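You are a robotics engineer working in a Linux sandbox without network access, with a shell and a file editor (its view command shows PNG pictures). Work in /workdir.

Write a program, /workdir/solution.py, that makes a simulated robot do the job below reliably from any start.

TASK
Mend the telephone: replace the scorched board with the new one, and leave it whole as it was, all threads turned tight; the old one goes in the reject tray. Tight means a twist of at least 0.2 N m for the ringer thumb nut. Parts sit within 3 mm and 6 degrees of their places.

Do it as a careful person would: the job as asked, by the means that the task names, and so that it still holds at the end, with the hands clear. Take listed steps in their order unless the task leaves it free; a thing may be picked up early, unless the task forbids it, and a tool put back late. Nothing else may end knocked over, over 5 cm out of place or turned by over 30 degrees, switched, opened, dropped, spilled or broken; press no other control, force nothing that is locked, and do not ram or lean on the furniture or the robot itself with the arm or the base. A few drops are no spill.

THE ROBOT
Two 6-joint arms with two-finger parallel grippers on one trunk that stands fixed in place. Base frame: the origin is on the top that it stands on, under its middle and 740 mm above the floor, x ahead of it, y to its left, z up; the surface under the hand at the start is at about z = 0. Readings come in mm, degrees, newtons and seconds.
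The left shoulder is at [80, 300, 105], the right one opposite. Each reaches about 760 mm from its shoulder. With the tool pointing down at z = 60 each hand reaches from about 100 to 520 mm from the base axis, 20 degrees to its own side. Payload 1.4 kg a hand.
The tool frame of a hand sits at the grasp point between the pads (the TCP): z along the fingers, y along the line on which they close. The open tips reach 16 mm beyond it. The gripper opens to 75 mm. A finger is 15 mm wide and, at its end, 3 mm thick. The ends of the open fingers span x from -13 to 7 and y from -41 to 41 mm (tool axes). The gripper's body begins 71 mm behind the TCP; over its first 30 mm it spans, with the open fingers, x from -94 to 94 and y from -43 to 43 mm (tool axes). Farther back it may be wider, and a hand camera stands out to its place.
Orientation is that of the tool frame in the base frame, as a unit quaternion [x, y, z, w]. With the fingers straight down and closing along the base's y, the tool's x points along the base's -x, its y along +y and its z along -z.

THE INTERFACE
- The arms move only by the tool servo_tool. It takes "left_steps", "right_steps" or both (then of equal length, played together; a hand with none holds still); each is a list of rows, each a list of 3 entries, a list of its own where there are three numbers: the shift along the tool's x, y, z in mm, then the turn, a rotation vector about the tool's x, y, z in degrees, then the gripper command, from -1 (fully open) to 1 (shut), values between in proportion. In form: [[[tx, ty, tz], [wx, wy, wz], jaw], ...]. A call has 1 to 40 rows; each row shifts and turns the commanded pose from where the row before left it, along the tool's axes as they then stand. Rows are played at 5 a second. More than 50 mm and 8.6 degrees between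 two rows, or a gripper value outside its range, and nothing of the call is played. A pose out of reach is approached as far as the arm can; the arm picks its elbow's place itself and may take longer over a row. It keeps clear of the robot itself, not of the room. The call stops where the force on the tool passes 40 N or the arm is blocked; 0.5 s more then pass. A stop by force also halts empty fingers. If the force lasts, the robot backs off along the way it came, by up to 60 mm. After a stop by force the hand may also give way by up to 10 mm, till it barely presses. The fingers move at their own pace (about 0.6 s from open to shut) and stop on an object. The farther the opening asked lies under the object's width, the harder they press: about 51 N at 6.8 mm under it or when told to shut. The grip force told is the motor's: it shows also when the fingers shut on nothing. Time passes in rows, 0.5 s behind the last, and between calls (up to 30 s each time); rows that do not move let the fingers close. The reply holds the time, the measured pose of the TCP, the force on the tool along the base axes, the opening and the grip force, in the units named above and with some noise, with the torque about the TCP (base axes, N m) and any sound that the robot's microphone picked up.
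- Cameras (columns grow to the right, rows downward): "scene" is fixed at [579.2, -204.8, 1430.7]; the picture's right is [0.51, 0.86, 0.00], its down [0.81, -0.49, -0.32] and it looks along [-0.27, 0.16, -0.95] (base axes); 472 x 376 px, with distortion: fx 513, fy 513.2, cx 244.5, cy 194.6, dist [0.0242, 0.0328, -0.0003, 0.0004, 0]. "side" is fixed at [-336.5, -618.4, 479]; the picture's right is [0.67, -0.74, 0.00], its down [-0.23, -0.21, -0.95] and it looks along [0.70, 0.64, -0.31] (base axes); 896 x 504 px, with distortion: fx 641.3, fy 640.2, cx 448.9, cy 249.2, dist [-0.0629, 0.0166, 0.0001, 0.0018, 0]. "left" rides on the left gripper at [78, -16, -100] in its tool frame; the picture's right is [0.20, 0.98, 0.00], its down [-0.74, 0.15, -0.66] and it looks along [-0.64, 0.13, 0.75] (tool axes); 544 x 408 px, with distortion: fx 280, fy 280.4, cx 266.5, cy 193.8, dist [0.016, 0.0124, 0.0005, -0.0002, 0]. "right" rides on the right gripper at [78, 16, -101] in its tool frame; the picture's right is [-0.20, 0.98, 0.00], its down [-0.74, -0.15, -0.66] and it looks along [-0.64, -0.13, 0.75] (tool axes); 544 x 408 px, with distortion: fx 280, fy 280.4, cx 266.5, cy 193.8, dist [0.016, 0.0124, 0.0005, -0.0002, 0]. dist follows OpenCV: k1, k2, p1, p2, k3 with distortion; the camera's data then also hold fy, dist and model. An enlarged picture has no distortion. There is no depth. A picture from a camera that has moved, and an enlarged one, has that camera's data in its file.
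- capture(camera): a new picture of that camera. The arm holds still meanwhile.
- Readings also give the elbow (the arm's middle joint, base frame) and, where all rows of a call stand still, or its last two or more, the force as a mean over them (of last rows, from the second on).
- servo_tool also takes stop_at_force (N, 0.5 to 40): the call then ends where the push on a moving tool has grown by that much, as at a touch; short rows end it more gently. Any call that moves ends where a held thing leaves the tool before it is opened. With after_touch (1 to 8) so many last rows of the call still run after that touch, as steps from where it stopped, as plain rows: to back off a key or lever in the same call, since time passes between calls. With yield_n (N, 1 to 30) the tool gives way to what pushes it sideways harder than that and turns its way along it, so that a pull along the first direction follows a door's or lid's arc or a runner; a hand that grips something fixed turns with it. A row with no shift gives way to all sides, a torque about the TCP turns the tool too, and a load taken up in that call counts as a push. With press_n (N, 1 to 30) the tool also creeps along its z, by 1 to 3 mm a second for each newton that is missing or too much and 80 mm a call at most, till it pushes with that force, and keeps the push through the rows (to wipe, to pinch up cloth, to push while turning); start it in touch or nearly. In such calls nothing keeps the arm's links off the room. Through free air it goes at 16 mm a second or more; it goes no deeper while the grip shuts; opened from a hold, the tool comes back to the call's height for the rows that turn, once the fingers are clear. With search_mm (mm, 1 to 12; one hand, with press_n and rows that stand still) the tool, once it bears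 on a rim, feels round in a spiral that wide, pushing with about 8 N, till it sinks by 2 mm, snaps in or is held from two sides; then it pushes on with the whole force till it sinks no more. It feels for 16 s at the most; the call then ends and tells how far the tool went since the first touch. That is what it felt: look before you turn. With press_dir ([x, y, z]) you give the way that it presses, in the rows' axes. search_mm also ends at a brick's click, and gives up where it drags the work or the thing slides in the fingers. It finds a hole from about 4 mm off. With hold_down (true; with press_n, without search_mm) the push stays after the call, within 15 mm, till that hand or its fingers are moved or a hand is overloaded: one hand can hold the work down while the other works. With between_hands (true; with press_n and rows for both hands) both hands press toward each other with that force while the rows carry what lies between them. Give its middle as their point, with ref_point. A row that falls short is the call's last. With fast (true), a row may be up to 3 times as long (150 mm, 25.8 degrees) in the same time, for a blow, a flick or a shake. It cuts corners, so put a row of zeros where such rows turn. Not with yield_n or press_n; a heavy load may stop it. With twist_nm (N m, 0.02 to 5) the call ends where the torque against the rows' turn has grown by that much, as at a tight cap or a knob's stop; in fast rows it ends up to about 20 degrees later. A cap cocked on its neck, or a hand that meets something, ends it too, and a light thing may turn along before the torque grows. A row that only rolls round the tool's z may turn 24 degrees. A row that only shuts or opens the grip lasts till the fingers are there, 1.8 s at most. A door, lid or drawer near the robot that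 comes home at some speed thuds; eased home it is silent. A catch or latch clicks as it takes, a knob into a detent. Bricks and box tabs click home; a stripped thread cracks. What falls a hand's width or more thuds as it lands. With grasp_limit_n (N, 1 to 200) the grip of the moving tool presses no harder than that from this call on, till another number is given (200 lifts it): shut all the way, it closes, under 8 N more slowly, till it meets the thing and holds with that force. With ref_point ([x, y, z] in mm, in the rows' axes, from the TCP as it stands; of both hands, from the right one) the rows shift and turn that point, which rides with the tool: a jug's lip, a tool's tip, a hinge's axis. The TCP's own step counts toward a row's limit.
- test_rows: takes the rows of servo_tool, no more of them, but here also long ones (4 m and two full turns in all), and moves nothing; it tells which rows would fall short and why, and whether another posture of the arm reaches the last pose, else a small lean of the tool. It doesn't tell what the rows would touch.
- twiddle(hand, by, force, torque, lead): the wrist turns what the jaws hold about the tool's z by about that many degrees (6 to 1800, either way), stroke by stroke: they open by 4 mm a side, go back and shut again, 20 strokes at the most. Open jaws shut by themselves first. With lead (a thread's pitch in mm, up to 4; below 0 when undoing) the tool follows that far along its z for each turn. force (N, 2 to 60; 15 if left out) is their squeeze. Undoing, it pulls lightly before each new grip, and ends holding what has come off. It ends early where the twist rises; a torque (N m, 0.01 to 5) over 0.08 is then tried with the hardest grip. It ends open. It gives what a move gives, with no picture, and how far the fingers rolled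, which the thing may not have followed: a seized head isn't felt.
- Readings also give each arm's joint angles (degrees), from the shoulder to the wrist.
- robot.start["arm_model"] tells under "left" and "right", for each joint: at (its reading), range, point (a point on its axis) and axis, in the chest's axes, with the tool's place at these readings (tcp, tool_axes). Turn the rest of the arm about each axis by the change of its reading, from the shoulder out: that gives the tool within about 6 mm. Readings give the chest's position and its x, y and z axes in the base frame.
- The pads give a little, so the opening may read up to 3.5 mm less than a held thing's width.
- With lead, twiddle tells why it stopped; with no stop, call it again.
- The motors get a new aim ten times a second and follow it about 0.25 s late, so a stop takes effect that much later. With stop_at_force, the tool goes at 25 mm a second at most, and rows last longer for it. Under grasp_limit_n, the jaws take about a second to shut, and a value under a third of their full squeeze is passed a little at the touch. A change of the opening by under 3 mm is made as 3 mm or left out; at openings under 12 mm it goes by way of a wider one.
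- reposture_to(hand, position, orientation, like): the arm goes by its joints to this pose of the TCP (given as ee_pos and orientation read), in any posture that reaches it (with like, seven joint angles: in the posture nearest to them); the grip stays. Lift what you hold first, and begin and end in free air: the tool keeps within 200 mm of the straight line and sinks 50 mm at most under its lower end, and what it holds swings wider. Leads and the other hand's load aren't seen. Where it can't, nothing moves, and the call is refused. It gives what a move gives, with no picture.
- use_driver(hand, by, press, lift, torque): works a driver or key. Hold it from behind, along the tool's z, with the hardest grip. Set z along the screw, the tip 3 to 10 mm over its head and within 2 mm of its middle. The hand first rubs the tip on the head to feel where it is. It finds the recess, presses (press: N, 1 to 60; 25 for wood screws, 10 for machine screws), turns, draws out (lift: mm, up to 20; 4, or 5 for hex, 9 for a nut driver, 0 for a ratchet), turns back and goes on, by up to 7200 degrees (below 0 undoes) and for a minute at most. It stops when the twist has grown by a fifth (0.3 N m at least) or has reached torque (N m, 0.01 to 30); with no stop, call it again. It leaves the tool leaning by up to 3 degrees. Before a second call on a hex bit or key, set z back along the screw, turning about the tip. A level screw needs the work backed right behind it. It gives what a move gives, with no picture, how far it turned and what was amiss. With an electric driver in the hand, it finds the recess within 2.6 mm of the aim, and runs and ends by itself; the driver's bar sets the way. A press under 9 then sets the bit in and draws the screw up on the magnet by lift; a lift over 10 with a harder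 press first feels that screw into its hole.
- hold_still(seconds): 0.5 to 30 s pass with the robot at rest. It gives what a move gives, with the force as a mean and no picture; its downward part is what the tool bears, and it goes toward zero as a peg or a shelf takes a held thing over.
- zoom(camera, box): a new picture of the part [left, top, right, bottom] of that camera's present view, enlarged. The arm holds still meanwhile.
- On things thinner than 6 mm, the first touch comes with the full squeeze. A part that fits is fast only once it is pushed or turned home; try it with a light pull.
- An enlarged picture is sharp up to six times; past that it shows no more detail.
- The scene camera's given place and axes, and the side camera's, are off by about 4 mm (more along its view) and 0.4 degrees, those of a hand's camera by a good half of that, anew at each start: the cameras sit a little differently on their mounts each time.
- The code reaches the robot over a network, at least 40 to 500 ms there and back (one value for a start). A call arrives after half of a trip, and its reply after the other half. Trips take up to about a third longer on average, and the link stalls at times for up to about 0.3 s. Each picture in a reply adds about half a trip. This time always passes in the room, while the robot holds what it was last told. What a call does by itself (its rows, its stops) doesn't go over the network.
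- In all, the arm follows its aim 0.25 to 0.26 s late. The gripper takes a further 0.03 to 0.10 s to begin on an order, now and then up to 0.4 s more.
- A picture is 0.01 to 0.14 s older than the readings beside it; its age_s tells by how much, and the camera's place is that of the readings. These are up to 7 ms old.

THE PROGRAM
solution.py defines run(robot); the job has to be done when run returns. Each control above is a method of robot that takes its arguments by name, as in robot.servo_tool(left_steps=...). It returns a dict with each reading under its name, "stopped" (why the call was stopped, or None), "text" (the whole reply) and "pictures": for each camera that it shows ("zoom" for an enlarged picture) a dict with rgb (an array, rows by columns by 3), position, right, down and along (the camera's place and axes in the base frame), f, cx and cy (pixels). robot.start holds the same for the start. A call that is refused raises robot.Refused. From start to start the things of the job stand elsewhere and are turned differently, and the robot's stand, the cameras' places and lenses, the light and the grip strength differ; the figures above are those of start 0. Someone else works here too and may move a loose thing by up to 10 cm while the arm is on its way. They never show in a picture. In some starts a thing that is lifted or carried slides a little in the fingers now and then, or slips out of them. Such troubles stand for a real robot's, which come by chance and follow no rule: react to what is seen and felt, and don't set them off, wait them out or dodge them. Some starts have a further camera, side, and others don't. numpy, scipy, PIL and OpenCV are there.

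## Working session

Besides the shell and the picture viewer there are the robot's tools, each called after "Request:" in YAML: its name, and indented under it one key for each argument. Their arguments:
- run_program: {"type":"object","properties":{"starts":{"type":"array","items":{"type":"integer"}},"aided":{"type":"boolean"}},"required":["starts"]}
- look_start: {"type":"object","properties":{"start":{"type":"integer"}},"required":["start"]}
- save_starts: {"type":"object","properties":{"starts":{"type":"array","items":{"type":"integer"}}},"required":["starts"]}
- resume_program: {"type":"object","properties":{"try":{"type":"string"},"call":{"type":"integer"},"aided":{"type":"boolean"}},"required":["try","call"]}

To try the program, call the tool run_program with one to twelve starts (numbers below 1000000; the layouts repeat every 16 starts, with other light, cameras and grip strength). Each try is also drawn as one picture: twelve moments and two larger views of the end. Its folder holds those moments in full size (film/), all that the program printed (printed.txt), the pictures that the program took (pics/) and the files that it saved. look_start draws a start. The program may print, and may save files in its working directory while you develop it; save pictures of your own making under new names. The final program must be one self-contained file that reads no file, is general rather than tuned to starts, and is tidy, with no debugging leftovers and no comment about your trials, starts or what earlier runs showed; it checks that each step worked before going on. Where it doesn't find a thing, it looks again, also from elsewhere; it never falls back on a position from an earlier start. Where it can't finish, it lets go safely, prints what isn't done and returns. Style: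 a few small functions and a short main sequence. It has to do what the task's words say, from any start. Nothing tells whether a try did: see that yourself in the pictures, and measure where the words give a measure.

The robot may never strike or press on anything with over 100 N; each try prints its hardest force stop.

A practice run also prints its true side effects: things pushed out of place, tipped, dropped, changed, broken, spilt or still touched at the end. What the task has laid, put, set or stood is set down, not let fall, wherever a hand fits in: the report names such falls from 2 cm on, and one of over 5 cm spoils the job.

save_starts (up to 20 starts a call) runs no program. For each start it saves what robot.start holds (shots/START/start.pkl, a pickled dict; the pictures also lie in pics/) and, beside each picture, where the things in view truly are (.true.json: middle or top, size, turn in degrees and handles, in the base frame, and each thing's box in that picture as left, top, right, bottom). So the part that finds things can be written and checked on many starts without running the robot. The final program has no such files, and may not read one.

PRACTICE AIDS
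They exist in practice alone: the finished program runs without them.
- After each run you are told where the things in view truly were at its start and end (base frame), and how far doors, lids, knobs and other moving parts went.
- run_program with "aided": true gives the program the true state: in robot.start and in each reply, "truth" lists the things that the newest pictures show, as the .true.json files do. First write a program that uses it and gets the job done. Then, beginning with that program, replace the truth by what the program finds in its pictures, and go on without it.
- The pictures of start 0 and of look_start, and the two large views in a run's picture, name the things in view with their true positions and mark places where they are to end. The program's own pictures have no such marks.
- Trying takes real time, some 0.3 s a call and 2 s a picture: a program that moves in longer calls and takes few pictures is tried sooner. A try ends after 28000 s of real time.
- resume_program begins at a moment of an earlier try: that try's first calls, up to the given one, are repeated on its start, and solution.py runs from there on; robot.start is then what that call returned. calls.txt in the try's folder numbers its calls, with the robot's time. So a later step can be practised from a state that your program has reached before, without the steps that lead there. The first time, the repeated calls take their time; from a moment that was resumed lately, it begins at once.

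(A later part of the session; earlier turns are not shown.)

```bash
cd /workdir; cat dev/p1_vision.py dev/p2_models.py
```

```text
"""Mend the telephone: take it apart, swap the scorched board for the new one, and put it together again.

Things are found by matching solid models to pictures: roughly in the scene camera, exactly in a hand's camera.
Every close look also corrects the model of that arm, whose readings are some millimetres and degrees off.
Poses are 4x4 matrices in the base frame; lengths are in mm and angles in degrees.
"""
from collections import namedtuple
from copy import copy
from functools import cached_property
from itertools import product

import cv2
import numpy as np
from numpy.linalg import inv, norm
from scipy.spatial import ConvexHull
from scipy.spatial.transform import Rotation


class Trouble(Exception):
    """A step did not work."""


class Lost(Trouble):
    """A thing is not where it was thought to be."""

    def __init__(self, name):
        super().__init__(f"the {name} is not to be seen")
        self.name = name


# ---------------------------------------------------------------- poses

def spin(axis, angle):
    """The turn, or a stack of turns, about a coordinate axis."""
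    c, s = np.cos(np.radians(angle)), np.sin(np.radians(angle))
    i, j = (axis + 1) % 3, (axis + 2) % 3
    M = np.zeros(np.shape(angle) + (4, 4))
    M[..., axis, axis] = M[..., 3, 3] = 1
    M[..., i, i], M[..., j, j], M[..., j, i], M[..., i, j] = c, c, s, -s
    return M


def frame(point=(0, 0, 0), yaw=0.0):
    M = spin(2, yaw + np.zeros(np.shape(point)[:-1]))
    M[..., :3, 3] = point
    return M


def tool(point, heading, tilt):
    """A hand pointing down, its camera on the side away from the heading, its tips leaning toward the heading."""
    return frame(point, heading) @ spin(1, 180 - tilt)


def raised(M, height):
    return frame(np.multiply.outer(height, (0, 0, 1.0))) @ M


def motion(x):
    """The pose for a shift and a rotation vector, or a stack of them."""
    x = np.array(x, float)
    M = frame(x[..., :3])
    M[..., :3, :3] = Rotation.from_rotvec(x[..., 3:], degrees=True).as_matrix()
    return M


def change(A, B):
    """The shift and rotation vector from pose A to pose B, along A's axes."""
    M = inv(A) @ B
    return np.r_[M[:3, 3], Rotation.from_matrix(M[:3, :3]).as_rotvec(degrees=True)]


def nudged(M, x):
    """A pose shifted, and turned about its own origin, along the base axes."""
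    return frame(M[:3, 3]) @ motion(x) @ frame(-M[:3, 3]) @ M


def nudge_between(A, B):
    return change(frame(A[:3, 3]), B @ inv(A) @ frame(A[:3, 3]))


def has_moved(before, after, mm, degrees):
    way = change(before, after)
    return norm(way[:3]) > mm or norm(way[3:]) > degrees


def is_at(M, wanted, mm):
    """Whether a pose is within so much of the wanted one over the table, with more play in height."""
    return norm((M - wanted)[:3, 3] * (1, 1, 0.4)) < mm and not has_moved(M, wanted, np.inf, 0.4 + mm / 2)


def put(M, points):
    return np.asarray(points, float) @ np.swapaxes(M[..., :3, :3], -1, -2) + (M[..., None, :3, 3] if np.ndim(points) > 1 else M[..., :3, 3])


def yaw_of(M):
    return np.degrees(np.arctan2(M[1, 0], M[0, 0]))


def lean_of(M):
    return np.degrees(np.arccos(np.clip(M[2, 2], -1, 1)))


def level(M, height):
    return frame((M[0, 3], M[1, 3], height), yaw_of(M))


def spread(mm, degrees, about=None):
    """Covariance of a pose that may be off by so much along the axes of the pose about, and round its origin."""
    lever = np.eye(6)
    if about is not None:
        lever[:3, :3] = lever[3:, 3:] = about[:3, :3]
        lever[:3, 3:] = np.radians(np.cross(about[:3, 3], about[:3, :3].T).T)
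    return lever @ np.diag(np.r_[np.broadcast_to(mm, 3), np.broadcast_to(degrees, 3)] ** 2.0) @ lever.T


# ---------------------------------------------------------------- matching models to pictures

TABLE_COLOUR = (128, 162, 190)
OPPONENT = np.array([[0.2, 0.2, 0.2], [1, -1, 0], [0.5, 0.5, -1]], np.float32).T
NO_EDGES, OUTLINE, CREASES, WINDOW = range(4)


def tone(rgb):
    """Brightness, red against green and yellow against blue; other light only adds a constant to each."""
    return np.log(np.asarray(rgb, np.float32) + 20) @ OPPONENT


class View:
    """A picture without distortion, with the camera's pose and a mask of where it shows the room."""

    def __init__(self, picture, pose=None):
        self.f, self.centre, self.rgb = picture["f"], np.array([picture["cx"], picture["cy"]]), picture["rgb"]
        self.clear = np.pad(np.ones(np.subtract(self.rgb.shape[:2], 6), np.uint8), 3)
        if "dist" in picture:
            lens = [np.array([[self.f, 0, picture["cx"]], [0, fy, picture["cy"]], [0, 0, 1]]) for fy in (picture["fy"], self.f)]
            maps = cv2.initUndistortRectifyMap(lens[0], np.array(picture["dist"], float), None, lens[1], self.clear.shape[::-1], cv2.CV_32FC1)
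            self.rgb = cv2.remap(self.rgb, *maps, cv2.INTER_CUBIC, borderMode=cv2.BORDER_REPLICATE)
            self.clear &= cv2.remap(self.clear, *maps, cv2.INTER_NEAREST)
        self.pose, self.lit = pose, self.clear.copy()
        if pose is None:
            self.pose = frame(picture["position"])
            self.pose[:3, :3] = Rotation.from_matrix(np.c_[picture["right"], picture["down"], picture["along"]]).as_matrix()

    @cached_property
    def soft(self):
        return cv2.GaussianBlur(self.rgb.astype(np.float32), (0, 0), 0.7)

    def pixels(self, points):
        P = put(inv(self.pose), points)
        return (self.f * P[..., :2] / np.maximum(P[..., 2:], 5) + self.centre).astype(np.float32)

    def region(self, points, margin):
        """The mask of the convex body with these corners."""
        hull, mask = cv2.convexHull(self.pixels(points).round().astype(np.int32)), np.zeros_like(self.clear)
        depth = max(put(inv(self.pose), points.mean(0))[2], 50)
        return cv2.polylines(cv2.fillConvexPoly(mask, hull, 1), [hull], True, 1, max(1, int(2 * margin * self.f / depth)))

    def cover(self, points, margin):
        self.clear &= 1 - self.region(points, margin)

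    def shows(self, uv):
        return sample(self.clear, uv, cv2.INTER_NEAREST) > 0


def sample(image, uv, how=cv2.INTER_LINEAR):
    grid = np.asarray(uv, np.float32).reshape(-1, uv.shape[-2], 2)
    return cv2.remap(image, grid, None, how).reshape(uv.shape[:-1] + image.shape[2:])


class Shape:
    """A rigid thing made of convex solids, each given as (corners, colour, which of its edges show)."""

    def __init__(self, solids):
        self.solids, self.tones = solids, tone([colour for _, colour, _ in solids])
        self.points, self.windows = np.vstack([corners for corners, _, _ in solids]), np.array([kind == WINDOW for *_, kind in solids])
        self.low, self.high = self.points.min(0), self.points.max(0)
        self.middle = (self.low + self.high) / 2
        steps = [np.linspace(a, b, int((b - a) / 45) + 2) for a, b in zip(self.low, self.high)]
        self.hull = np.array(list(product(steps[0], steps[1], steps[2][[0, -1]])))
        planes, edges = [], []
        for k, (corners, _, kind) in enumerate(solids):
            hull = ConvexHull(corners)
            normals, ends = hull.equations[:, :3], corners[hull.simplices]
            planes.append(hull.equations[np.unique(hull.equations.round(3), axis=0, return_index=True)[1]])
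            for c, beside in enumerate(hull.neighbors.T):
                cos = (normals * normals[beside]).sum(1)
                rows = np.c_[ends[:, c - 1], ends[:, c - 2], normals, normals[beside], (cos < 0.6) & (kind == CREASES), np.full(len(cos), k)]
                edges.append(rows[(beside > np.arange(len(cos))) & (cos < 0.9999) & (kind != NO_EDGES)])
        self.planes, self.edges = np.vstack(planes).astype(np.float32), np.vstack(edges)
        self.first = np.cumsum([0] + [len(p) for p in planes[:-1]])

    def cast(self, eye, points):
        """At what share of the way from the eye to each point each solid is met; inf where it is missed."""
        rate = (points - eye).astype(np.float32) @ self.planes[:, :3].T
        rate[rate == 0] = 1e-9
        share = -(self.planes @ np.r_[eye, 1]).astype(np.float32) / rate
        near = np.maximum.reduceat(np.where(rate < 0, share, -np.inf), self.first, 1)
        far = np.minimum.reduceat(np.where(rate > 0, share, np.inf), self.first, 1)
        return np.where((near < far) & (near > 0), near, np.inf)

    def distance(self, points):
        """How far each point is from the nearest solid at least; below zero inside."""
        beyond = points.astype(np.float32) @ self.planes[:, :3].T + self.planes[:, 3]
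        return np.maximum.reduceat(beyond, self.first, -1)[..., ~self.windows].min(-1)


def in_sight(view, points, others):
    """Which points no other thing hides; others holds (shape, pose)."""
    free = np.ones(len(points), bool)
    for shape, M in others:
        met = shape.cast(put(inv(M), view.pose[:3, 3]), put(inv(M), points[free]))
        free[free] = (met.min(1) > 0.997) | shape.windows[met.argmin(1)]
    return free


def outline(view, shape, M, others):
    """Points along the edges of a thing that show in the view, and the edges' directions, in the thing's frame."""
    eye = put(inv(M), view.pose[:3, 3])
    E = shape.edges
    front = [((eye - E[:, :3]) * E[:, k:k + 3]).sum(1) > 0 for k in (6, 9)]
    E = E[(front[0] != front[1]) | (front[0] & (E[:, 12] > 0))]
    along, middle = E[:, 3:6] - E[:, :3], (E[:, :3] + E[:, 3:6]) / 2 - eye
    count = np.minimum(norm(np.cross(along, middle), axis=1) / norm(middle, axis=1) ** 2 * view.f / 4, 400)
    total = np.r_[0, np.cumsum(count)]
    at = np.arange(0.5, max(total[-1], 1))
    k = np.minimum(np.searchsorted(total, at), len(E)) - 1
    P = E[k, :3] + along[k] * ((at - total[k]) / count[k])[:, None]
    keep = view.shows(view.pixels(put(M, P)))
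    P, k = P[keep], k[keep]
    met = shape.cast(eye, P)
    met[np.arange(len(P)), E[k, 13].astype(int)] = np.inf
    keep = (met.min(1) > 1 - 0.4 / norm(P - eye, axis=1)) & in_sight(view, put(M, P), others)
    return P[keep], along[k[keep]] / norm(along[k[keep]], axis=1)[:, None]


def contrast(view, shape, M, P, along):
    """Across each edge point: 1 where it goes from very dark to light, -1 where the other way, else 0."""
    eye = put(inv(M), view.pose[:3, 3])
    across = np.cross(along, P - eye)
    met = np.array([shape.cast(eye, P + side * 0.2 * across / norm(across, axis=1)[:, None]) for side in (-1, 1)])
    before, after = np.where(np.isfinite(met.min(2)), shape.tones[met.argmin(2), 0], tone(TABLE_COLOUR)[0])
    return np.sign(after - before) * (abs(after - before) > 0.44)


def edge_peaks(view, uv, normals, signs, reach):
    """Strength and offset of the picture's edges along a search line through each point."""
    k = np.arange(-reach - 2, reach + 3)
    line = uv[:, None] + k[:, None] * normals[:, None]
    beside = 1.2 * normals[:, None, ::-1] * (1, -1)
    left, middle, right = (sample(view.soft, line + side * beside) for side in (-1, 0, 1))
    mean = (left + middle + right) / 3
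    rise = mean[:, 2:] - mean[:, :-2]
    slope = norm(rise, axis=2) * (rise.sum(2) * signs[:, None] >= 0)
    before, here, after = slope[:, :-2], slope[:, 1:-1], slope[:, 2:]
    peak = (here > before) & (here >= after) & view.shows(line[:, 2:-2])
    strength = np.maximum(here - norm(left - right, axis=2)[:, 2:-2] / 1.2, 0) / (mean[:, 2:-2].mean(2) + 40) * peak
    return strength / (strength + 0.15), k[2:-2] + peak * 0.5 * (before - after) / np.minimum(before + after - 2 * here, -1e-6)


def edge_clues(view, shape, M, others, reach):
    """The picture's edges near each edge point of a thing, and how a change of its pose would move that point across them."""
    P, along = outline(view, shape, M, others)
    if not len(P):
        return np.zeros((0, 2 * reach + 1)), np.zeros((0, 2 * reach + 1)), np.zeros((0, 6))
    uv, seen = view.pixels(put(M, P)), inv(view.pose) @ M
    normals = (view.pixels(put(M, P + 0.3 * along)) - uv)[:, ::-1] * (1, -1)
    normals /= norm(normals, axis=1)[:, None] + 1e-9
    C = put(seen, P)
    pull = (np.c_[normals, -(normals * C[:, :2]).sum(1) / C[:, 2]] * view.f / C[:, 2:]) @ seen[:3, :3]
    return *edge_peaks(view, uv, normals, contrast(view, shape, M, P, along), reach), np.c_[pull, np.radians(np.cross(P, pull))]


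def fit_views(views, shape, expected, cov, start, reaches):
    """Move a thing's model onto the edges in views, given as (view, others). Gives the pose, its covariance and how well they agree."""
    M, prior = start, inv(cov)
    for reach in reaches:
        strength, offset, J = map(np.vstack, zip(*(edge_clues(view, shape, M, others, reach) for view, others in views)))
        if len(J) < 20:
            return expected, cov, 0.0
        x, off = np.zeros(6), change(expected, M)
        for sigma in np.geomspace(reach * 0.7, max(reach * 0.25, 0.8), 6):
            votes = strength * np.exp(-0.5 * ((offset - (J @ x)[:, None]) / sigma) ** 2)
            weight, wanted = votes.max(1), offset[np.arange(len(J)), votes.argmax(1)]
            H = (J.T * weight) @ J / 4 + prior
            x = np.linalg.solve(H, J.T @ (weight * wanted) / 4 - prior @ off)
        M = M @ motion(x)
    return M, inv(H), float(weight.mean())


def fit(view, shape, expected, cov, others=(), start=None, reaches=(12, 6, 3)):
    return fit_views([(view, others)], shape, expected, cov, expected if start is None else start, reaches)


def best_fit(view, shape, expected, cov, others, starts):
    return max((fit(view, shape, expected, cov, others, start, (5, 3, 3)) for start in starts), key=lambda match: match[2])


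def speckles(view, shape, M, others, count):
    """Points in sight on a thing and on the table round it, with the tones that they should have."""
    eye, rim = put(inv(M), view.pose[:3, 3]), np.r_[np.full(2, 8 + 0.06 * norm(shape.high - shape.low)), 0]
    P = np.random.default_rng(0).uniform(shape.low - rim, shape.high + rim, (count, 3))
    met = shape.cast(eye, P)
    on = np.isfinite(met.min(1))
    P = put(M, eye + (P - eye) * np.where(on, met.min(1), -eye[2] / np.minimum(P[:, 2] - eye[2], -1))[:, None])
    keep = in_sight(view, P, others)
    return P[keep], np.where(on[:, None], shape.tones[met.argmin(1)], tone(TABLE_COLOUR))[keep]


def blurred(view, M, step):
    """The picture's tones, their squares and its mask, softened for a search in steps of this size near this pose."""
    tones = cv2.GaussianBlur(tone(view.rgb), (0, 0), max(0.8, 0.4 * step * view.f / norm(M[:3, 3] - view.pose[:3, 3])))
    return np.dstack([tones, (tones ** 2).sum(2), np.ones_like(view.clear)]) * view.clear[..., None]


def agreement(view, layers, shape, M, poses, others, count):
    """How well the colours agree, 1 at best, for each of a stack of poses at which a thing looks much as at M."""
    P, wanted = speckles(view, shape, M, others, count)
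    if len(P) < 30:
        return np.zeros(len(poses))
    lens = np.array([[view.f, 0, view.centre[0], 0], [0, view.f, view.centre[1], 0], [0, 0, 1, 0]]) @ inv(view.pose) @ poses @ inv(M)
    u, v, depth = np.float32(lens.swapaxes(0, 1)) @ np.float32([*P.T, np.ones(len(P))])
    depth = np.maximum(depth, 5)
    seen = cv2.remap(layers, u / depth, v / depth, cv2.INTER_NEAREST)
    sums = np.c_[wanted, (wanted ** 2).sum(1), np.ones(len(P), np.float32)].T @ seen
    n, mean_seen, mean_wanted = sums[:, 4, 4] + 1e-3, sums[:, 4, :3], sums[:, :3, 4]
    common = np.trace(sums[:, :3, :3], axis1=1, axis2=2) - (mean_seen * mean_wanted).sum(1) / n
    each = sums[:, 4, 3] + sums[:, 3, 4] - (mean_seen ** 2 + mean_wanted ** 2).sum(1) / n
    return 2 * common / (each + 0.01) * np.minimum(n / len(P) / 0.4, 1)


def scan(view, shape, M, radius, turns, step, others=(), count=400):
    """The best match by colour among poses shifted over the table and turned. Gives its score and pose."""
    grid = np.arange(-(radius // step), radius // step + 1) * step
    shifts = np.stack(np.meshgrid(grid, grid, 0), -1).reshape(-1, 3)
    shifts, layers, best = frame(shifts[norm(shifts, axis=1) <= radius]), blurred(view, M, step), (0.0, M)
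    for turned in M @ spin(2, np.array(turns, float)):
        score = agreement(view, layers, shape, turned, shifts @ turned, others, count)
        if score.max() > best[0]:
            best = (float(score.max()), shifts[score.argmax()] @ turned)
    return best


def climb(rate, M, cov, steps):
    """The best-rated among poses drawn at random round this one, then again and again round the best of them."""
    chance = np.random.default_rng(0)
    for step in steps:
        draws = chance.multivariate_normal(np.zeros(6), 2.5 * cov, 1200)
        best = draws[np.argsort(-rate(M, M @ motion(draws), step))[:30]]
        M, cov = M @ motion(best[:6].mean(0)), np.cov(best.T)
    return M


def home_in(view, shape, M, cov, others):
    return climb(lambda near, poses, step: agreement(view, blurred(view, near, step), shape, near, poses, others, 400), M, cov, (14, 10, 7, 5, 3))


def backdrop(view, things):
    """The tone and depth that each pixel would have if only these things, as (shape, pose), stood on the table."""
    eye, uv = view.pose[:3, 3], np.dstack(np.mgrid[:view.rgb.shape[0], :view.rgb.shape[1]][::-1])
    rays = put(view.pose, np.dstack([(uv - view.centre) / view.f, np.ones(uv.shape[:2])]))
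    depth = nearest = -eye[2] / np.minimum(rays[..., 2] - eye[2], -0.01)
    tones = np.tile(tone(TABLE_COLOUR), depth.shape + (1,))
    for shape, M in things:
        for solid in shape.solids:
            inside, met = view.region(put(M, solid[0]), 0) > 0, np.full(depth.shape, np.inf)
            met[inside] = Shape([solid[:2] + (OUTLINE,)]).cast(put(inv(M), eye), put(inv(M), rays[inside]))[:, 0]
            tones[met < nearest] = tone(solid[1])
            depth, nearest = depth if solid[2] == WINDOW else np.minimum(depth, met), np.minimum(nearest, met)
    return tones, depth


class Evidence:
    """For each pixel of a view, how much better each colour of a shape would explain it than the known things do."""

    def __init__(self, view, shape, known):
        def unlike(other):
            return np.minimum((((seen - other) * (2, 5, 5)) ** 2).sum(2), 1)

        expected, depth = backdrop(view, known)
        seen = cv2.GaussianBlur(tone(view.rgb), (0, 0), 0.8)
        seen -= np.median((seen - expected)[view.clear > 0], axis=0)
        new = cv2.erode(unlike(expected), np.ones((3, 3)))
        tones, self.layer = np.unique(shape.tones, axis=0, return_inverse=True)
        self.gains = np.vstack([(new - unlike(one)) * view.clear for one in tones]).astype(np.float32)
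        self.view, self.shape, self.known, self.depth = view, shape, known, depth.astype(np.float32)

    def rate(self, M, poses, step):
        """The area in mm² that the shape explains at each of a stack of poses, in all of which it looks much as at M."""
        view, shape, seen = self.view, self.shape, inv(M) @ self.view.pose
        across = np.arange(-0.5, 0.5, step / norm(shape.high - shape.low)) * norm(shape.high - shape.low)
        P = shape.middle + np.array(list(product(across, across))) @ seen[:3, :2].T
        met = shape.cast(seen[:3, 3], P)
        on = np.isfinite(met.min(1))
        P, layer = (seen[:3, 3] + (P[on] - seen[:3, 3]) * met[on].min(1)[:, None]), self.layer.ravel()[met[on].argmin(1)]
        lens = np.array([[view.f, 0, view.centre[0], 0], [0, view.f, view.centre[1], 0], [0, 0, 1, 0]]) @ inv(view.pose) @ poses
        u, v, depth = np.float32(lens.swapaxes(0, 1)) @ np.float32([*P.T, np.ones(len(P))])
        u, v = u / np.maximum(depth, 5), v / np.maximum(depth, 5)
        shown = depth < cv2.remap(self.depth, u, v, cv2.INTER_NEAREST) + 4
        return (cv2.remap(self.gains, u, v + np.float32(layer * len(self.depth)), cv2.INTER_NEAREST) * shown).sum(1) * step ** 2


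def support(view, shape, match, others):
    """How strongly a picture speaks for a match, by the edges, their number and the colours; over 1 it can be trusted."""
    M, _, edges = match
    colour = scan(view, shape, M, 0, [0], 2, others)[0]
    return (edges > 0.22) * (edges - 0.1) * len(outline(view, shape, M, others)[0]) ** 0.5 * (0.3 + colour) / 1.3
# ---------------------------------------------------------------- the things
# Each has its origin in the middle of its underside. The telephone's x runs along the handset, its y to the rear.

CREAM, DARK, RED, STEEL, WHITE = (168, 160, 132), (46, 50, 53), (150, 45, 45), (138, 144, 147), (175, 179, 176)


def rect(width, depth, z, x=0, y=0, corner=0):
    sx, sy = np.array([1, -1, -1, 1]), np.array([1, 1, -1, -1])
    return np.vstack([np.c_[x + sx * (width / 2 - corner * (1 - np.cos(a))), y + sy * (depth / 2 - corner * (1 - np.sin(a))), np.full(4, z)]
                      for a in np.linspace(0, np.pi / 2, 4 if corner else 1)])


def box(width, depth, low, high, x=0, y=0, corner=0):
    return np.vstack([rect(width, depth, z, x, y, corner) for z in (low, high)])


def lathe(profile, x=0, y=0, sides=20):
    a = np.arange(sides) * 2 * np.pi / sides
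    return np.vstack([np.c_[x + r * np.cos(a), y + r * np.sin(a), np.full(sides, z)] for r, z in profile])


def base_solids():
    solids = [(box(156, 216, 0, 11.5, corner=10), DARK, NO_EDGES), (box(156, 216, 11.5, 12, corner=10), DARK, OUTLINE),
              (np.vstack([rect(148.4, 208.4, 12, corner=5), rect(146, 206, 16, corner=5)]), STEEL, OUTLINE)]
    for x, y in product((-52, 52), (-50, 62)):
        solids += [(lathe([(6.9, 16), (6.9, 18)], x, y, 16), STEEL, CREASES), (lathe([(3, 18), (3, 30), (1.8, 32)], x, y, 12), STEEL, OUTLINE)]
    return solids


def board_solids(transformer):
    solids = [(box(124, 160, 0, 2), (51, 107, 70)), (box(27.7, 21.5, 2, 23.7, 0, 7.8), transformer),
              (lathe([(5, 2), (5, 11.9)], 48, 12.7, 12), DARK), (box(17.7, 7, 2, 4.6, 47, -13.8), DARK)]
    solids += [(lathe([(5, 2), (5, 11.5)], -48, y, 12), (25, 45, 85)) for y in (-1.3, 16.7)]
    solids += [(lathe([(7, 2), (7, 2.1)], x, y, 16), WHITE) for x in (-52, 52) for y in (-55, 57)]
    return [(corners, colour, OUTLINE) for corners, colour in solids]


def ringer_solids():
    bells = [(lathe([(20, 5), (20.5, 13.3), (17.4, 19.9), (4, 23)], x), (130, 108, 50), OUTLINE) for x in (-22.4, 22.4)]
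    coil = lathe([(4.9, -10.6), (4.9, 10.6)], 8, -17, 12)[:, ::-1]
    return [(box(122, 44, 0, 3), STEEL, OUTLINE), (coil, (120, 63, 33), OUTLINE)] + bells


def nut_solids():
    return [(lathe([(12, 25), (12, 35)]), DARK, OUTLINE), (lathe([(6.7, 0), (6.7, 25)]), DARK, OUTLINE),
            (lathe([(3.1, 34.9), (3.1, 35.1)], sides=12), (10, 10, 10), OUTLINE)]


def keypad_solids():
    face = frame((0, 0, 31.1)) @ spin(0, 12)
    keys = [(put(face, box(11.7, 11.7, 0, 4.3, 17 * i, 17.3 * j - 0.3)), WHITE, OUTLINE) for i in (-1, 0, 1) for j in (-1.5, -0.5, 0.5, 1.5)]
    return [(np.vstack([rect(55.2, 72.4, 0), put(face, rect(55.2, 74, 0))]), DARK, OUTLINE), (box(122, 21, 0, 2.6), STEEL, OUTLINE)] + keys


def housing_solids():
    def roof(corners):
        return corners + np.outer(np.minimum(54.8, 51 + 0.214 * corners[:, 1]), (0, 0, 1))

    eaves = np.vstack([rect(156, 216, -4.3, corner=9), rect(156, 0, -4.3, y=18), rect(147, 207, 0, corner=6), rect(147, 0, 0, y=18)])
    solids = [(np.vstack([rect(156, 216, 0, corner=9), roof(eaves)]), CREAM, OUTLINE), (roof(box(59.2, 77.2, 0, 0.2, y=-50.2)), (60, 66, 72), WINDOW),
              (roof(box(50, 10.7, 0, 0.2, y=2)), WHITE, OUTLINE), (box(72, 21.3, 54.8, 81.2, y=52), CREAM, CREASES)]
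    for x in (-36.1, 36.1):
        solids.append((np.vstack([rect(13.3, 66.4, 54.8, x, 52), rect(13.3, 54.7, 84, x, 52)]), CREAM, CREASES))
        solids += [(np.vstack([rect(13.3, 7.7, 84, x, 52 + s * 23.5), rect(13.3, 3.7, 99, x, 52 + s * 25)]), CREAM, CREASES) for s in (-1, 1)]
    return solids


def handset_solids():
    ring = lathe([(1, 0)], sides=16)
    ring = np.sign(ring) * abs(ring) ** 0.6
    handle = np.vstack([np.c_[np.full(16, x), 17.2 * ring[:, 0], (top + 26 + (top - 26) * ring[:, 1]) / 2]
                        for x, top in ((-74, 44.4), (-45, 47.5), (45, 47.5), (74, 44.4))])
    return [(handle, CREAM, OUTLINE)] + [(lathe([(28, 0), (28, 11), (25.8, 26.5), (16, 38.9)], x, sides=24), CREAM, OUTLINE) for x in (-79, 79)]


def tray_solids():
    walls = [box(4, 196, 0, 31.9, x=87.9 * s) for s in (-1, 1)] + [box(156, 4, 0, 31.9, y=107.9 * s) for s in (-1, 1)]
    return [(box(180, 220, 0, 32, corner=12), RED, WINDOW)] + [(corners, RED, NO_EDGES) for corners in walls + [box(179, 219, 0, 4, corner=12)]]


def finger_solids(opening):
    """The fingers' tips and shanks in the tool frame."""
    sections = [(15, -6.2, 3.9, 2.6), (-8.3, -24.6, 2.8, 9.1), (-64, -66, 8, 31)]
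    rings = [np.array([(x, opening / 2 + y, z) for x, y in ((front, 0), (back, 0), (back, thick), (front, min(thick, 8)))])
             for z, front, back, thick in sections]
    return [(np.vstack(rings[k:k + 2]) * (1, side, 1), DARK, OUTLINE) for k in (0, 1) for side in (-1, 1)]


def finger_points(opening):
    rings = np.array([np.linspace(corners[:4], corners[4:], 6) for corners, _, _ in finger_solids(opening)])
    return np.linspace(rings[:, :, [0, 3]], rings[:, :, [1, 2]], 6).reshape(-1, 3)


SHEET = frame((0, -96, 0)) @ spin(0, -28)
NUTS = ("left nut", "right nut")
SHAPES = {name: Shape(solids) for name, solids in {
    "base": base_solids(), "scorched board": board_solids((40, 36, 34)) + [(lathe([(34, 2), (34, 2.1)], 0, 5, 12), (55, 48, 42), NO_EDGES)],
    "new board": board_solids((130, 110, 40)), "ringer": ringer_solids(), "left nut": nut_solids(), "right nut": nut_solids(),
    "keypad": keypad_solids(), "housing": housing_solids(), "handset": handset_solids(),
    "pad": [(box(140, 180, 0, 8, corner=4), (176, 120, 139), OUTLINE)], "tray": tray_solids(),
    "leaflet": [(put(SHEET, box(420, 3, 0, 300)), (192, 191, 185), OUTLINE)]}.items()}
SEATS = {"scorched board": (0, 5, 18), "new board": (0, 5, 18), "ringer": (0, 62, 20), "left nut": (-52, 62, 23), "right nut": (52, 62, 23),
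         "keypad": (0, -50, 20), "housing": (0, 0, 12), "handset": (0, 52, 71)}


# The turns, as (axis, angle), from upright into the other ways in which a thing can lie or lean, upside down last.
TOPPLED = {"handset": [(0, 113), (0, -113), (0, 142), (0, -142), (0, 180)], "ringer": [(0, 95), (0, -95), (0, 180)],
           "keypad": [(0, 90), (0, -90), (0, 168)], **dict.fromkeys(NUTS, [(1, 78), (1, 115), (1, -115), (1, 180)])}


def grounded(name, M, floor=0):
    """A pose raised or lowered till the thing touches a level floor."""
    return raised(M, floor - put(M, SHAPES[name].points)[:, 2].min())


def rests(name):
    return [grounded(name, spin(*turn)) for turn in [(0, 0), *TOPPLED.get(name, ())]]


def joined(parts):
    """One shape from several things, given as {name: pose in the new shape's frame}."""
    return Shape([(put(M, corners), colour, kind) for name, M in parts.items() for corners, colour, kind in SHAPES[name].solids])
```

```bash
cd /workdir; cat dev/wrap.py; cat dev/ed.py; cat dev/big.py; cat dev/t59.py
```

```text
"""dev wrapper: logging, drawings, state pickles, resume"""
import os,sys,time,pickle,json,traceback; os.environ['OMP_NUM_THREADS']='1'
sys.path.insert(0,'/workdir/dev')
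from dv import *
from PIL import Image
class G: raw=[]; drops={}; n=0; t=0; log=None; truth={}; k=0; bench=None; recs=[]; moves=[]; depth=0
def L(*a): print(f'{G.n:4d} {G.t:5.0f} '+' '*G.depth,*a,file=G.log,flush=True)
def r1(x): return np.round(np.asarray(x,float),1).tolist()
SKIP=('head pan','left_','right_','chest','time','stops so','stopped','truth')
class Proxy:
    def __init__(s,robot): s.robot=robot; s.start=robot.start; s.Refused=robot.Refused
    def __getattr__(s,name):
        f=getattr(s.robot,name)
        def call(**k):
            r=f(**k); G.n+=1; G.t=r.get('time',G.t); G.last=r
            if r.get('truth'): G.truth=truths(r['truth']); G.raw=r['truth']
            if name=='servo_tool':
                extra=[l for l in r['text'].split('\n') if l and not l.startswith(SKIP) and 'joints allow' not in l]
                if r['stopped'] or extra: L('  !',(r['stopped'] or '')[:150],[e[:150] for e in extra])
            return r
        return call
def hook(name,after=None,show=True):
    f=getattr(prog,name)
    def g(*a,**k):
        if show: L(name,*[x for x in a if isinstance(x,(str,int,float))],*[f'{x.arm.side} tilt{x.tilt}' for x in a if isinstance(x,Grip)])
        G.depth+=1
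        try: r=f(*a,**k)
        finally: G.depth-=1
        if after: after(r,*a,**k)
        return r
    setattr(prog,name,g)
def save(view,items,tag,rec):
    G.k+=1; name=f'v{G.n:04d}_{tag.replace(" ","")}'
    Image.fromarray(draw(view,items,1.5)).save('dbg/'+name+'.jpg',quality=85)
    pickle.dump((cv2.imencode('.png',view.rgb)[1],np.packbits(view.clear),view.pose,view.f,view.centre,rec),open('dbg/'+name+'.pkl','wb'))
def vs_truth(name,M):
    T=G.truth.get('nut' if name in NUTS else name)
    if not T: return ''
    N,tilt=min(T,key=lambda t:norm(t[0][:3,3]-M[:3,3])); return f'T{r1(change(N,M)[[0,1,2,5]])} {tilt}'
def install():
    fit0,scan0=prog.fit,prog.support
    def fit_(*a,**k): r=fit0(*a,**k); G.fits.append(r[2]); return r
    def scan_(*a,**k):
        r=scan0(*a,**k)
        if a[2][1] is not None: G.scans.append(r)
        return r
    G.fits,G.scans=[],[]; prog.fit,prog.support=fit_,scan_
    look0=prog.look
    def look(bench,arm,name,view=None,*aa,**kk):
        view=view or arm.view(); root=bench.root(name); before=bench.footing(name); G.fits,G.scans=[],[]; P0=arm.pose(); V0=copy(view)
        rec=dict(root=root,poses=dict(bench.poses),pile=bench.pile(name),hand=P0,opening=arm.opening,held=arm.held,in_hand=arm.in_hand)
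        try: M=look0(bench,arm,name,view,*aa,**kk)
        except Trouble:
            L('LOST',root,q(G.fits),q(G.scans)); save(view,[(joined(bench.pile(name)),before)]+prog.around(bench,arm,bench.pile(name)),'lost_'+root,rec); raise
        R=M@inv(bench.pile(name)[name]); back=P0@inv(arm.pose()); rec['found']=back@R
        L('look',root,[round(G.fits[-1],2)],r1(G.scans),'moved',r1(change(before,R)),'arm',r1(change(P0,arm.pose())[:3]),vs_truth(root,R@bench.pile(name)[root]))
        save(V0,[(s,back@N) for s,N in [(joined(bench.pile(name)),R),arm.fingers()]+([(SHAPES[arm.held],arm.load())] if arm.held else [])],root,rec)
        return M
    prog.look=look
    held0=prog.see_held
    def see_held(bench,arm,view):
        G.fits=[]; before=arm.in_hand; rec=dict(held=arm.held,in_hand=before,hand=arm.pose(),opening=arm.opening)
        try: held0(bench,arm,view)
        finally:
            L('held',arm.held,q(G.fits),'slid',r1(change(inv(before),inv(arm.in_hand))),'o',arm.opening,vs_truth(arm.held,arm.load()) if arm.held else '')
            if arm.held: save(view,[(SHAPES[arm.held],arm.load()),arm.fingers()],'held_'+arm.held,rec)
    prog.see_held=see_held
    play0=Arm.play
    def play(arm,postures,free,**k):
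        r=play0(arm,postures,free,**k); G.moves.append((G.n,arm.side,joints(inv(arm.foot)@arm.aim),arm.q,arm.force,arm.torque,arm.held,arm.push,free,r,arm.droop,arm.skew)); return r
    Arm.play=play
    settle0=Arm.settle
    def settle(arm,M,*a,**k):
        n=G.n; settle0(arm,M,*a,**k); L('settle',G.n-n,r1(change(M,arm.pose())))
    Arm.settle=settle
    open0=Arm.open_to
    def open_to(arm,w):
        P=arm.pose(); open0(arm,w); L('jaws',w,'->',arm.opening,r1(change(P,arm.pose())[:3]))
    Arm.open_to=open_to
    press0=Arm.press
    def press(arm,f):
        P=arm.pose(); press0(arm,f)
        if f: L('press',f,r1(arm.pose()[:3,3]-P[:3,3]),'F',arm.force)
    Arm.press=press
    ff0=Arm.find_fingers
    def ff(arm):
        m=arm.mount; G.fits=[]; ff0(arm); L('fingers',arm.side,q(G.fits),r1(change(m,arm.mount)))
    Arm.find_fingers=ff
    for n in ('reach_for','lift','set_down','carry','lower_onto_base','plan_places','unscrew','start_nut','withdraw','line_up','back_off','find_again','approach','inspect','leave','take_hold','train'): hook(n)
    prog.print=lambda *a:(L('PRINT',*a),print(*a))
    def ident(r,b,shape,ways,ev,near):
        M=r[1]; n=min(SHAPES,key=lambda n:norm(SHAPES[n].high-shape.high)+norm(SHAPES[n].low-shape.low)+0.01*abs(len(SHAPES[n].points)-len(shape.points)))
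        T=[t for t in G.raw if NAMES.get(t['name'])==('nut' if 'nut' in n else n) and 'centre' in t]; c=put(M,shape.middle)
        T=min(T,key=lambda t:norm(t['centre']-c)) if T else None
        L('identify',n,len(ev),'colour',round(r[2],2),'edges',round(r[3],2),r1([*c,yaw_of(M),lean_of(M)]),T and ('T',r1(c-T['centre']),T['yaw'],T['tilt']))
        mont([draw(e.view,[(shape,M)]+e.known[-1:],1,False) for e in ev],3,out=f'dbg/v{G.n:04d}_ident.jpg')
        pickle.dump((n,near,M,[(cv2.imencode('.png',e.view.rgb)[1],np.packbits(e.view.clear),e.view.pose,e.view.f,e.view.centre,e.known) for e in ev]),open(f'dbg/v{G.n:04d}_ident.pkl','wb'))
    hook('identify',ident,False)
    hook('choose_spot',lambda r,b,n,w:r.grip and r.grip.tilt==ODD and L('spot',n,round(r.cost,1),r.grip.arm.side,'width',r.grip.width,'goal',r1([*r.goal[:2,3],lean_of(r.goal)]),'leans',r1([180-lean_of(M@r.grip.hand) for M in (b.poses.get(n,r.goal),r.goal)])),False)
    hook('sight',lambda r,*a,**k:G.sights.append(r),False); G.sights=[]
    hook('find_vantage',lambda r,*a,**k:(L('sights',len(G.sights),r1(np.percentile(G.sights,[50,100])),round(sight(a[0],a[1],a[1].q,a[2],k.get('alone',False)))),G.sights.clear()),False)
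    for n in ('touch_down','misfit','nut_height'): hook(n,lambda r,*a,n=n,**k:L(n,r1(r)),False)
    hook('stroke',lambda r,bench,name,sw,last,**k:L('stroke to',last,'at',round(yaw_of(inv(bench.poses['base'])@sw.arm.pose())+180),'F',*G.moves[-2][4:6],'off',r1(put(inv(bench.poses[name])@sw.arm.pose(),PAD))),False)
    hook('survey',lambda r,b:L({n:r1([*M[:2,3],yaw_of(M)]) for n,M in b.poses.items() if n not in SEATS or n=='new board'},b.walls))
    bo=prog.back_off
    def back_off(bench,arm):
        if arm is bench.arms[0] and getattr(G,'step',None) is not None and G.depth==0: dump(bench,f'stateT{G.n}.pkl',G.step)
        return bo(bench,arm)
    prog.back_off=back_off
    att=prog.attempt
    def attempt(bench,step,name):
        if G.depth: return att(bench,step,name)
        k=[i for i,s in enumerate(prog.STEPS) if s[1]==name and s[0].__name__==step.__name__][0]
        G.step=k; dump(bench,f'state{k}.pkl',k); L('==== STEP',k,step.__name__,name,'real',round(time.time()-G.t0),'cpu',round(time.process_time()))
        if k>=G.stop: raise SystemExit
        return att(bench,step,name)
    prog.attempt=attempt
def dump(bench,f,k):
    r=bench.robot; bench.robot=None
    for a in bench.arms: a.robot=None
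    pickle.dump((bench,k,G.n),open(f,'wb')); bench.robot=r
    for a in bench.arms: a.robot=r
def q(v): return ([round(max(v),2),len(v)] if len(v)>4 else np.round(v,2).tolist())
def run(robot,resume=None,stop=99):
    os.makedirs('dbg',exist_ok=True); G.log=open('log.txt','w'); G.t0=time.time(); G.stop=stop; install(); p=Proxy(robot)
    if resume:
        bench,k,G.n=pickle.load(open(resume,'rb')); bench.robot=p
        for a in bench.arms:
            a.robot=p
            if len(a.errors)==21: a.errors=np.r_[a.errors[:18],np.zeros(6)]; a.doubt=np.pad(a.doubt[:18,:18],(0,6)); a.mark=None
        bench.__dict__.setdefault('askew',set())
        if 'stateT' in resume:
            for a in bench.arms: prog.back_off(bench,a)
        prog.Bench=lambda r:bench; prog.survey=lambda b:setattr(prog,'Bench',Bench); keep=prog.attempt
        def attempt(b,step,name):
            if G.depth or [i for i,s in enumerate(prog.STEPS) if s[1]==name and s[0].__name__==step.__name__][0]>=k: keep(b,step,name)
        prog.attempt=attempt
    try: prog.run(p); L('DONE')
    except SystemExit: L('STOPPED')
    except Exception: L('EXC',"".join(l for l in traceback.format_exc().splitlines(True) if "prog.py" in l or not l.startswith(" "))[-700:])
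    finally: pickle.dump(G.moves,open('moves.pkl','wb')); L('real',round(time.time()-G.t0),'cpu',round(time.process_time()),'MB',__import__('resource').getrusage(0).ru_maxrss//1000)
"""tiny editing helpers"""
import glob,re
def _find(t):
    fs=[f for f in sorted(glob.glob('/workdir/dev/p[0-9]_*.py')) if t in open(f).read()]
    assert len(fs)==1 and open(fs[0]).read().count(t)==1,(t,fs)
    return fs[0]
def rep(a,b):
    f=_find(a); s=open(f).read(); open(f,'w').write(s.replace(a,b))
def redef(new,name=None):
    """replace a function or method (by name of the first def in new, or name)"""
    new=new.strip('\n'); ind=re.match(r' *',new).group() if new else ''
    name=name or re.search(r'def (\w+)',new).group(1)
    if name.startswith('.'): ind,name='    ',name[1:]
    head='\n'+ind+f'def {name}('; f=_find(head); s=open(f).read(); a=s.index(head)+1
    m=re.search(r'\n\n+(?= {0,%d}\S)'%len(ind),s[a:]); b=a+m.start() if m else len(s.rstrip('\n'))
    if not new: b=a+m.end() if m else len(s)
    open(f,'w').write(s[:a]+new+s[b:])
import sys,re,glob,numpy as np
for f in sorted(glob.glob(f'/workdir/runs/{sys.argv[1]}_start*/log.txt'),key=lambda f:int(re.search(r'start(\d+)',f)[1])):
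    s=re.search(r'start(\d+)',f)[1]; seen=set(); out=[]; L=open(f).readlines(); last=None
    for l in L:
        m=re.search(r'(look|held) (.*?) \[.*(moved|slid) \[(.*?)\]',l)
        if m:
            x=np.array(eval(m[4])); first=(m[1],m[2]) not in seen; seen.add((m[1],m[2]))
            if m[1]=='look' and (np.linalg.norm(x[:3])>(25 if first else 9) or abs(x[3:]).max()>5 and 'nut' not in m[2]) or m[1]=='held' and (np.linalg.norm(x[:3])>2.8 or abs(x[3:]).max()>3): out.append(l)
        elif 'PRINT' in l or ('!' in l and 'torque' not in l and 'head pan' not in l and 'snap' not in l and 'pop' not in l) or 'EXC' in l:
            key=l.split(None,2)[2]
            if key!=last: out.append(l)
            last=key
    print('--',s,L[-1].strip(),[l for l in L if 'STEP' in l][-1].split()[4] if any('STEP' in l for l in L) else '')
    for l in out[:int(sys.argv[2]) if len(sys.argv)>2 else 12]: print(re.sub(r'\b-?0\.0\b','0',re.sub(' +',' ',l.strip().replace(', ',' ')))[:175])
from t17 import *
import re
rng=np.random.default_rng(0); E1=[];E3=[]
for d in sorted(glob.glob('../runs/041_start*')+glob.glob('../runs/037_start*')):
    L=open(d+'/log.txt').read().split('\n'); i=[k for k,l in enumerate(L) if ' fingers ' in l][0]
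    fs=[glob.glob(f'{d}/dbg/v{int(m.split()[0]):04d}_*.pkl')[0] for m in L[i+1:i+4] if ' look base' in m]
    if len(fs)<3: continue
    views=[]
    for f in fs:
        v,rec=loadview(f); pile=rec['pile']; B=rec['found']
        if 'handset' not in pile: break
        rest={n:M for n,M in pile.items() if n!='handset'}
        oth=[(SHAPES[n],M) for n,M in rec['poses'].items() if n not in pile and n not in('tray','pad')]+[(Shape(finger_solids(rec['opening'])),rec['hand'])]
        B=fit(v,joined(rest),B,spread((2,2,0.3),(0.1,0.1,1)),oth+[(SHAPES['handset'],B@pile['handset'])],reaches=(4,3))[0]
        v.pose=inv(B)@v.pose; views.append((v,[(s,inv(B)@M) for s,M in oth]+[(SHAPES[n],M) for n,M in rest.items()]))
    else:
      S=frame(SEATS['handset']); row=[]
      for dx in (-4,4):
        M=S@frame((dx,1,0)); cov=spread((4,4,1.5),(1,1,3))
        def est(vs): return change(S,max((fit_views(vs,SHAPES['handset'],M,cov,st,(5,3,3)) for st in M@frame(hops(3,7))),key=lambda m:m[2])[0])
        e1=[est([x]) for x in views]; e3=est(views); E1+=e1; E3.append(e3); row+=[np.array(e1)[:,0].round(1),e3.round(1)[[0,1,2,5]]]
      print(d[-7:],*row)
for E in (np.array(E1),np.array(E3)): print(E.mean(0),E.std(0),abs(E).max(0))
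```

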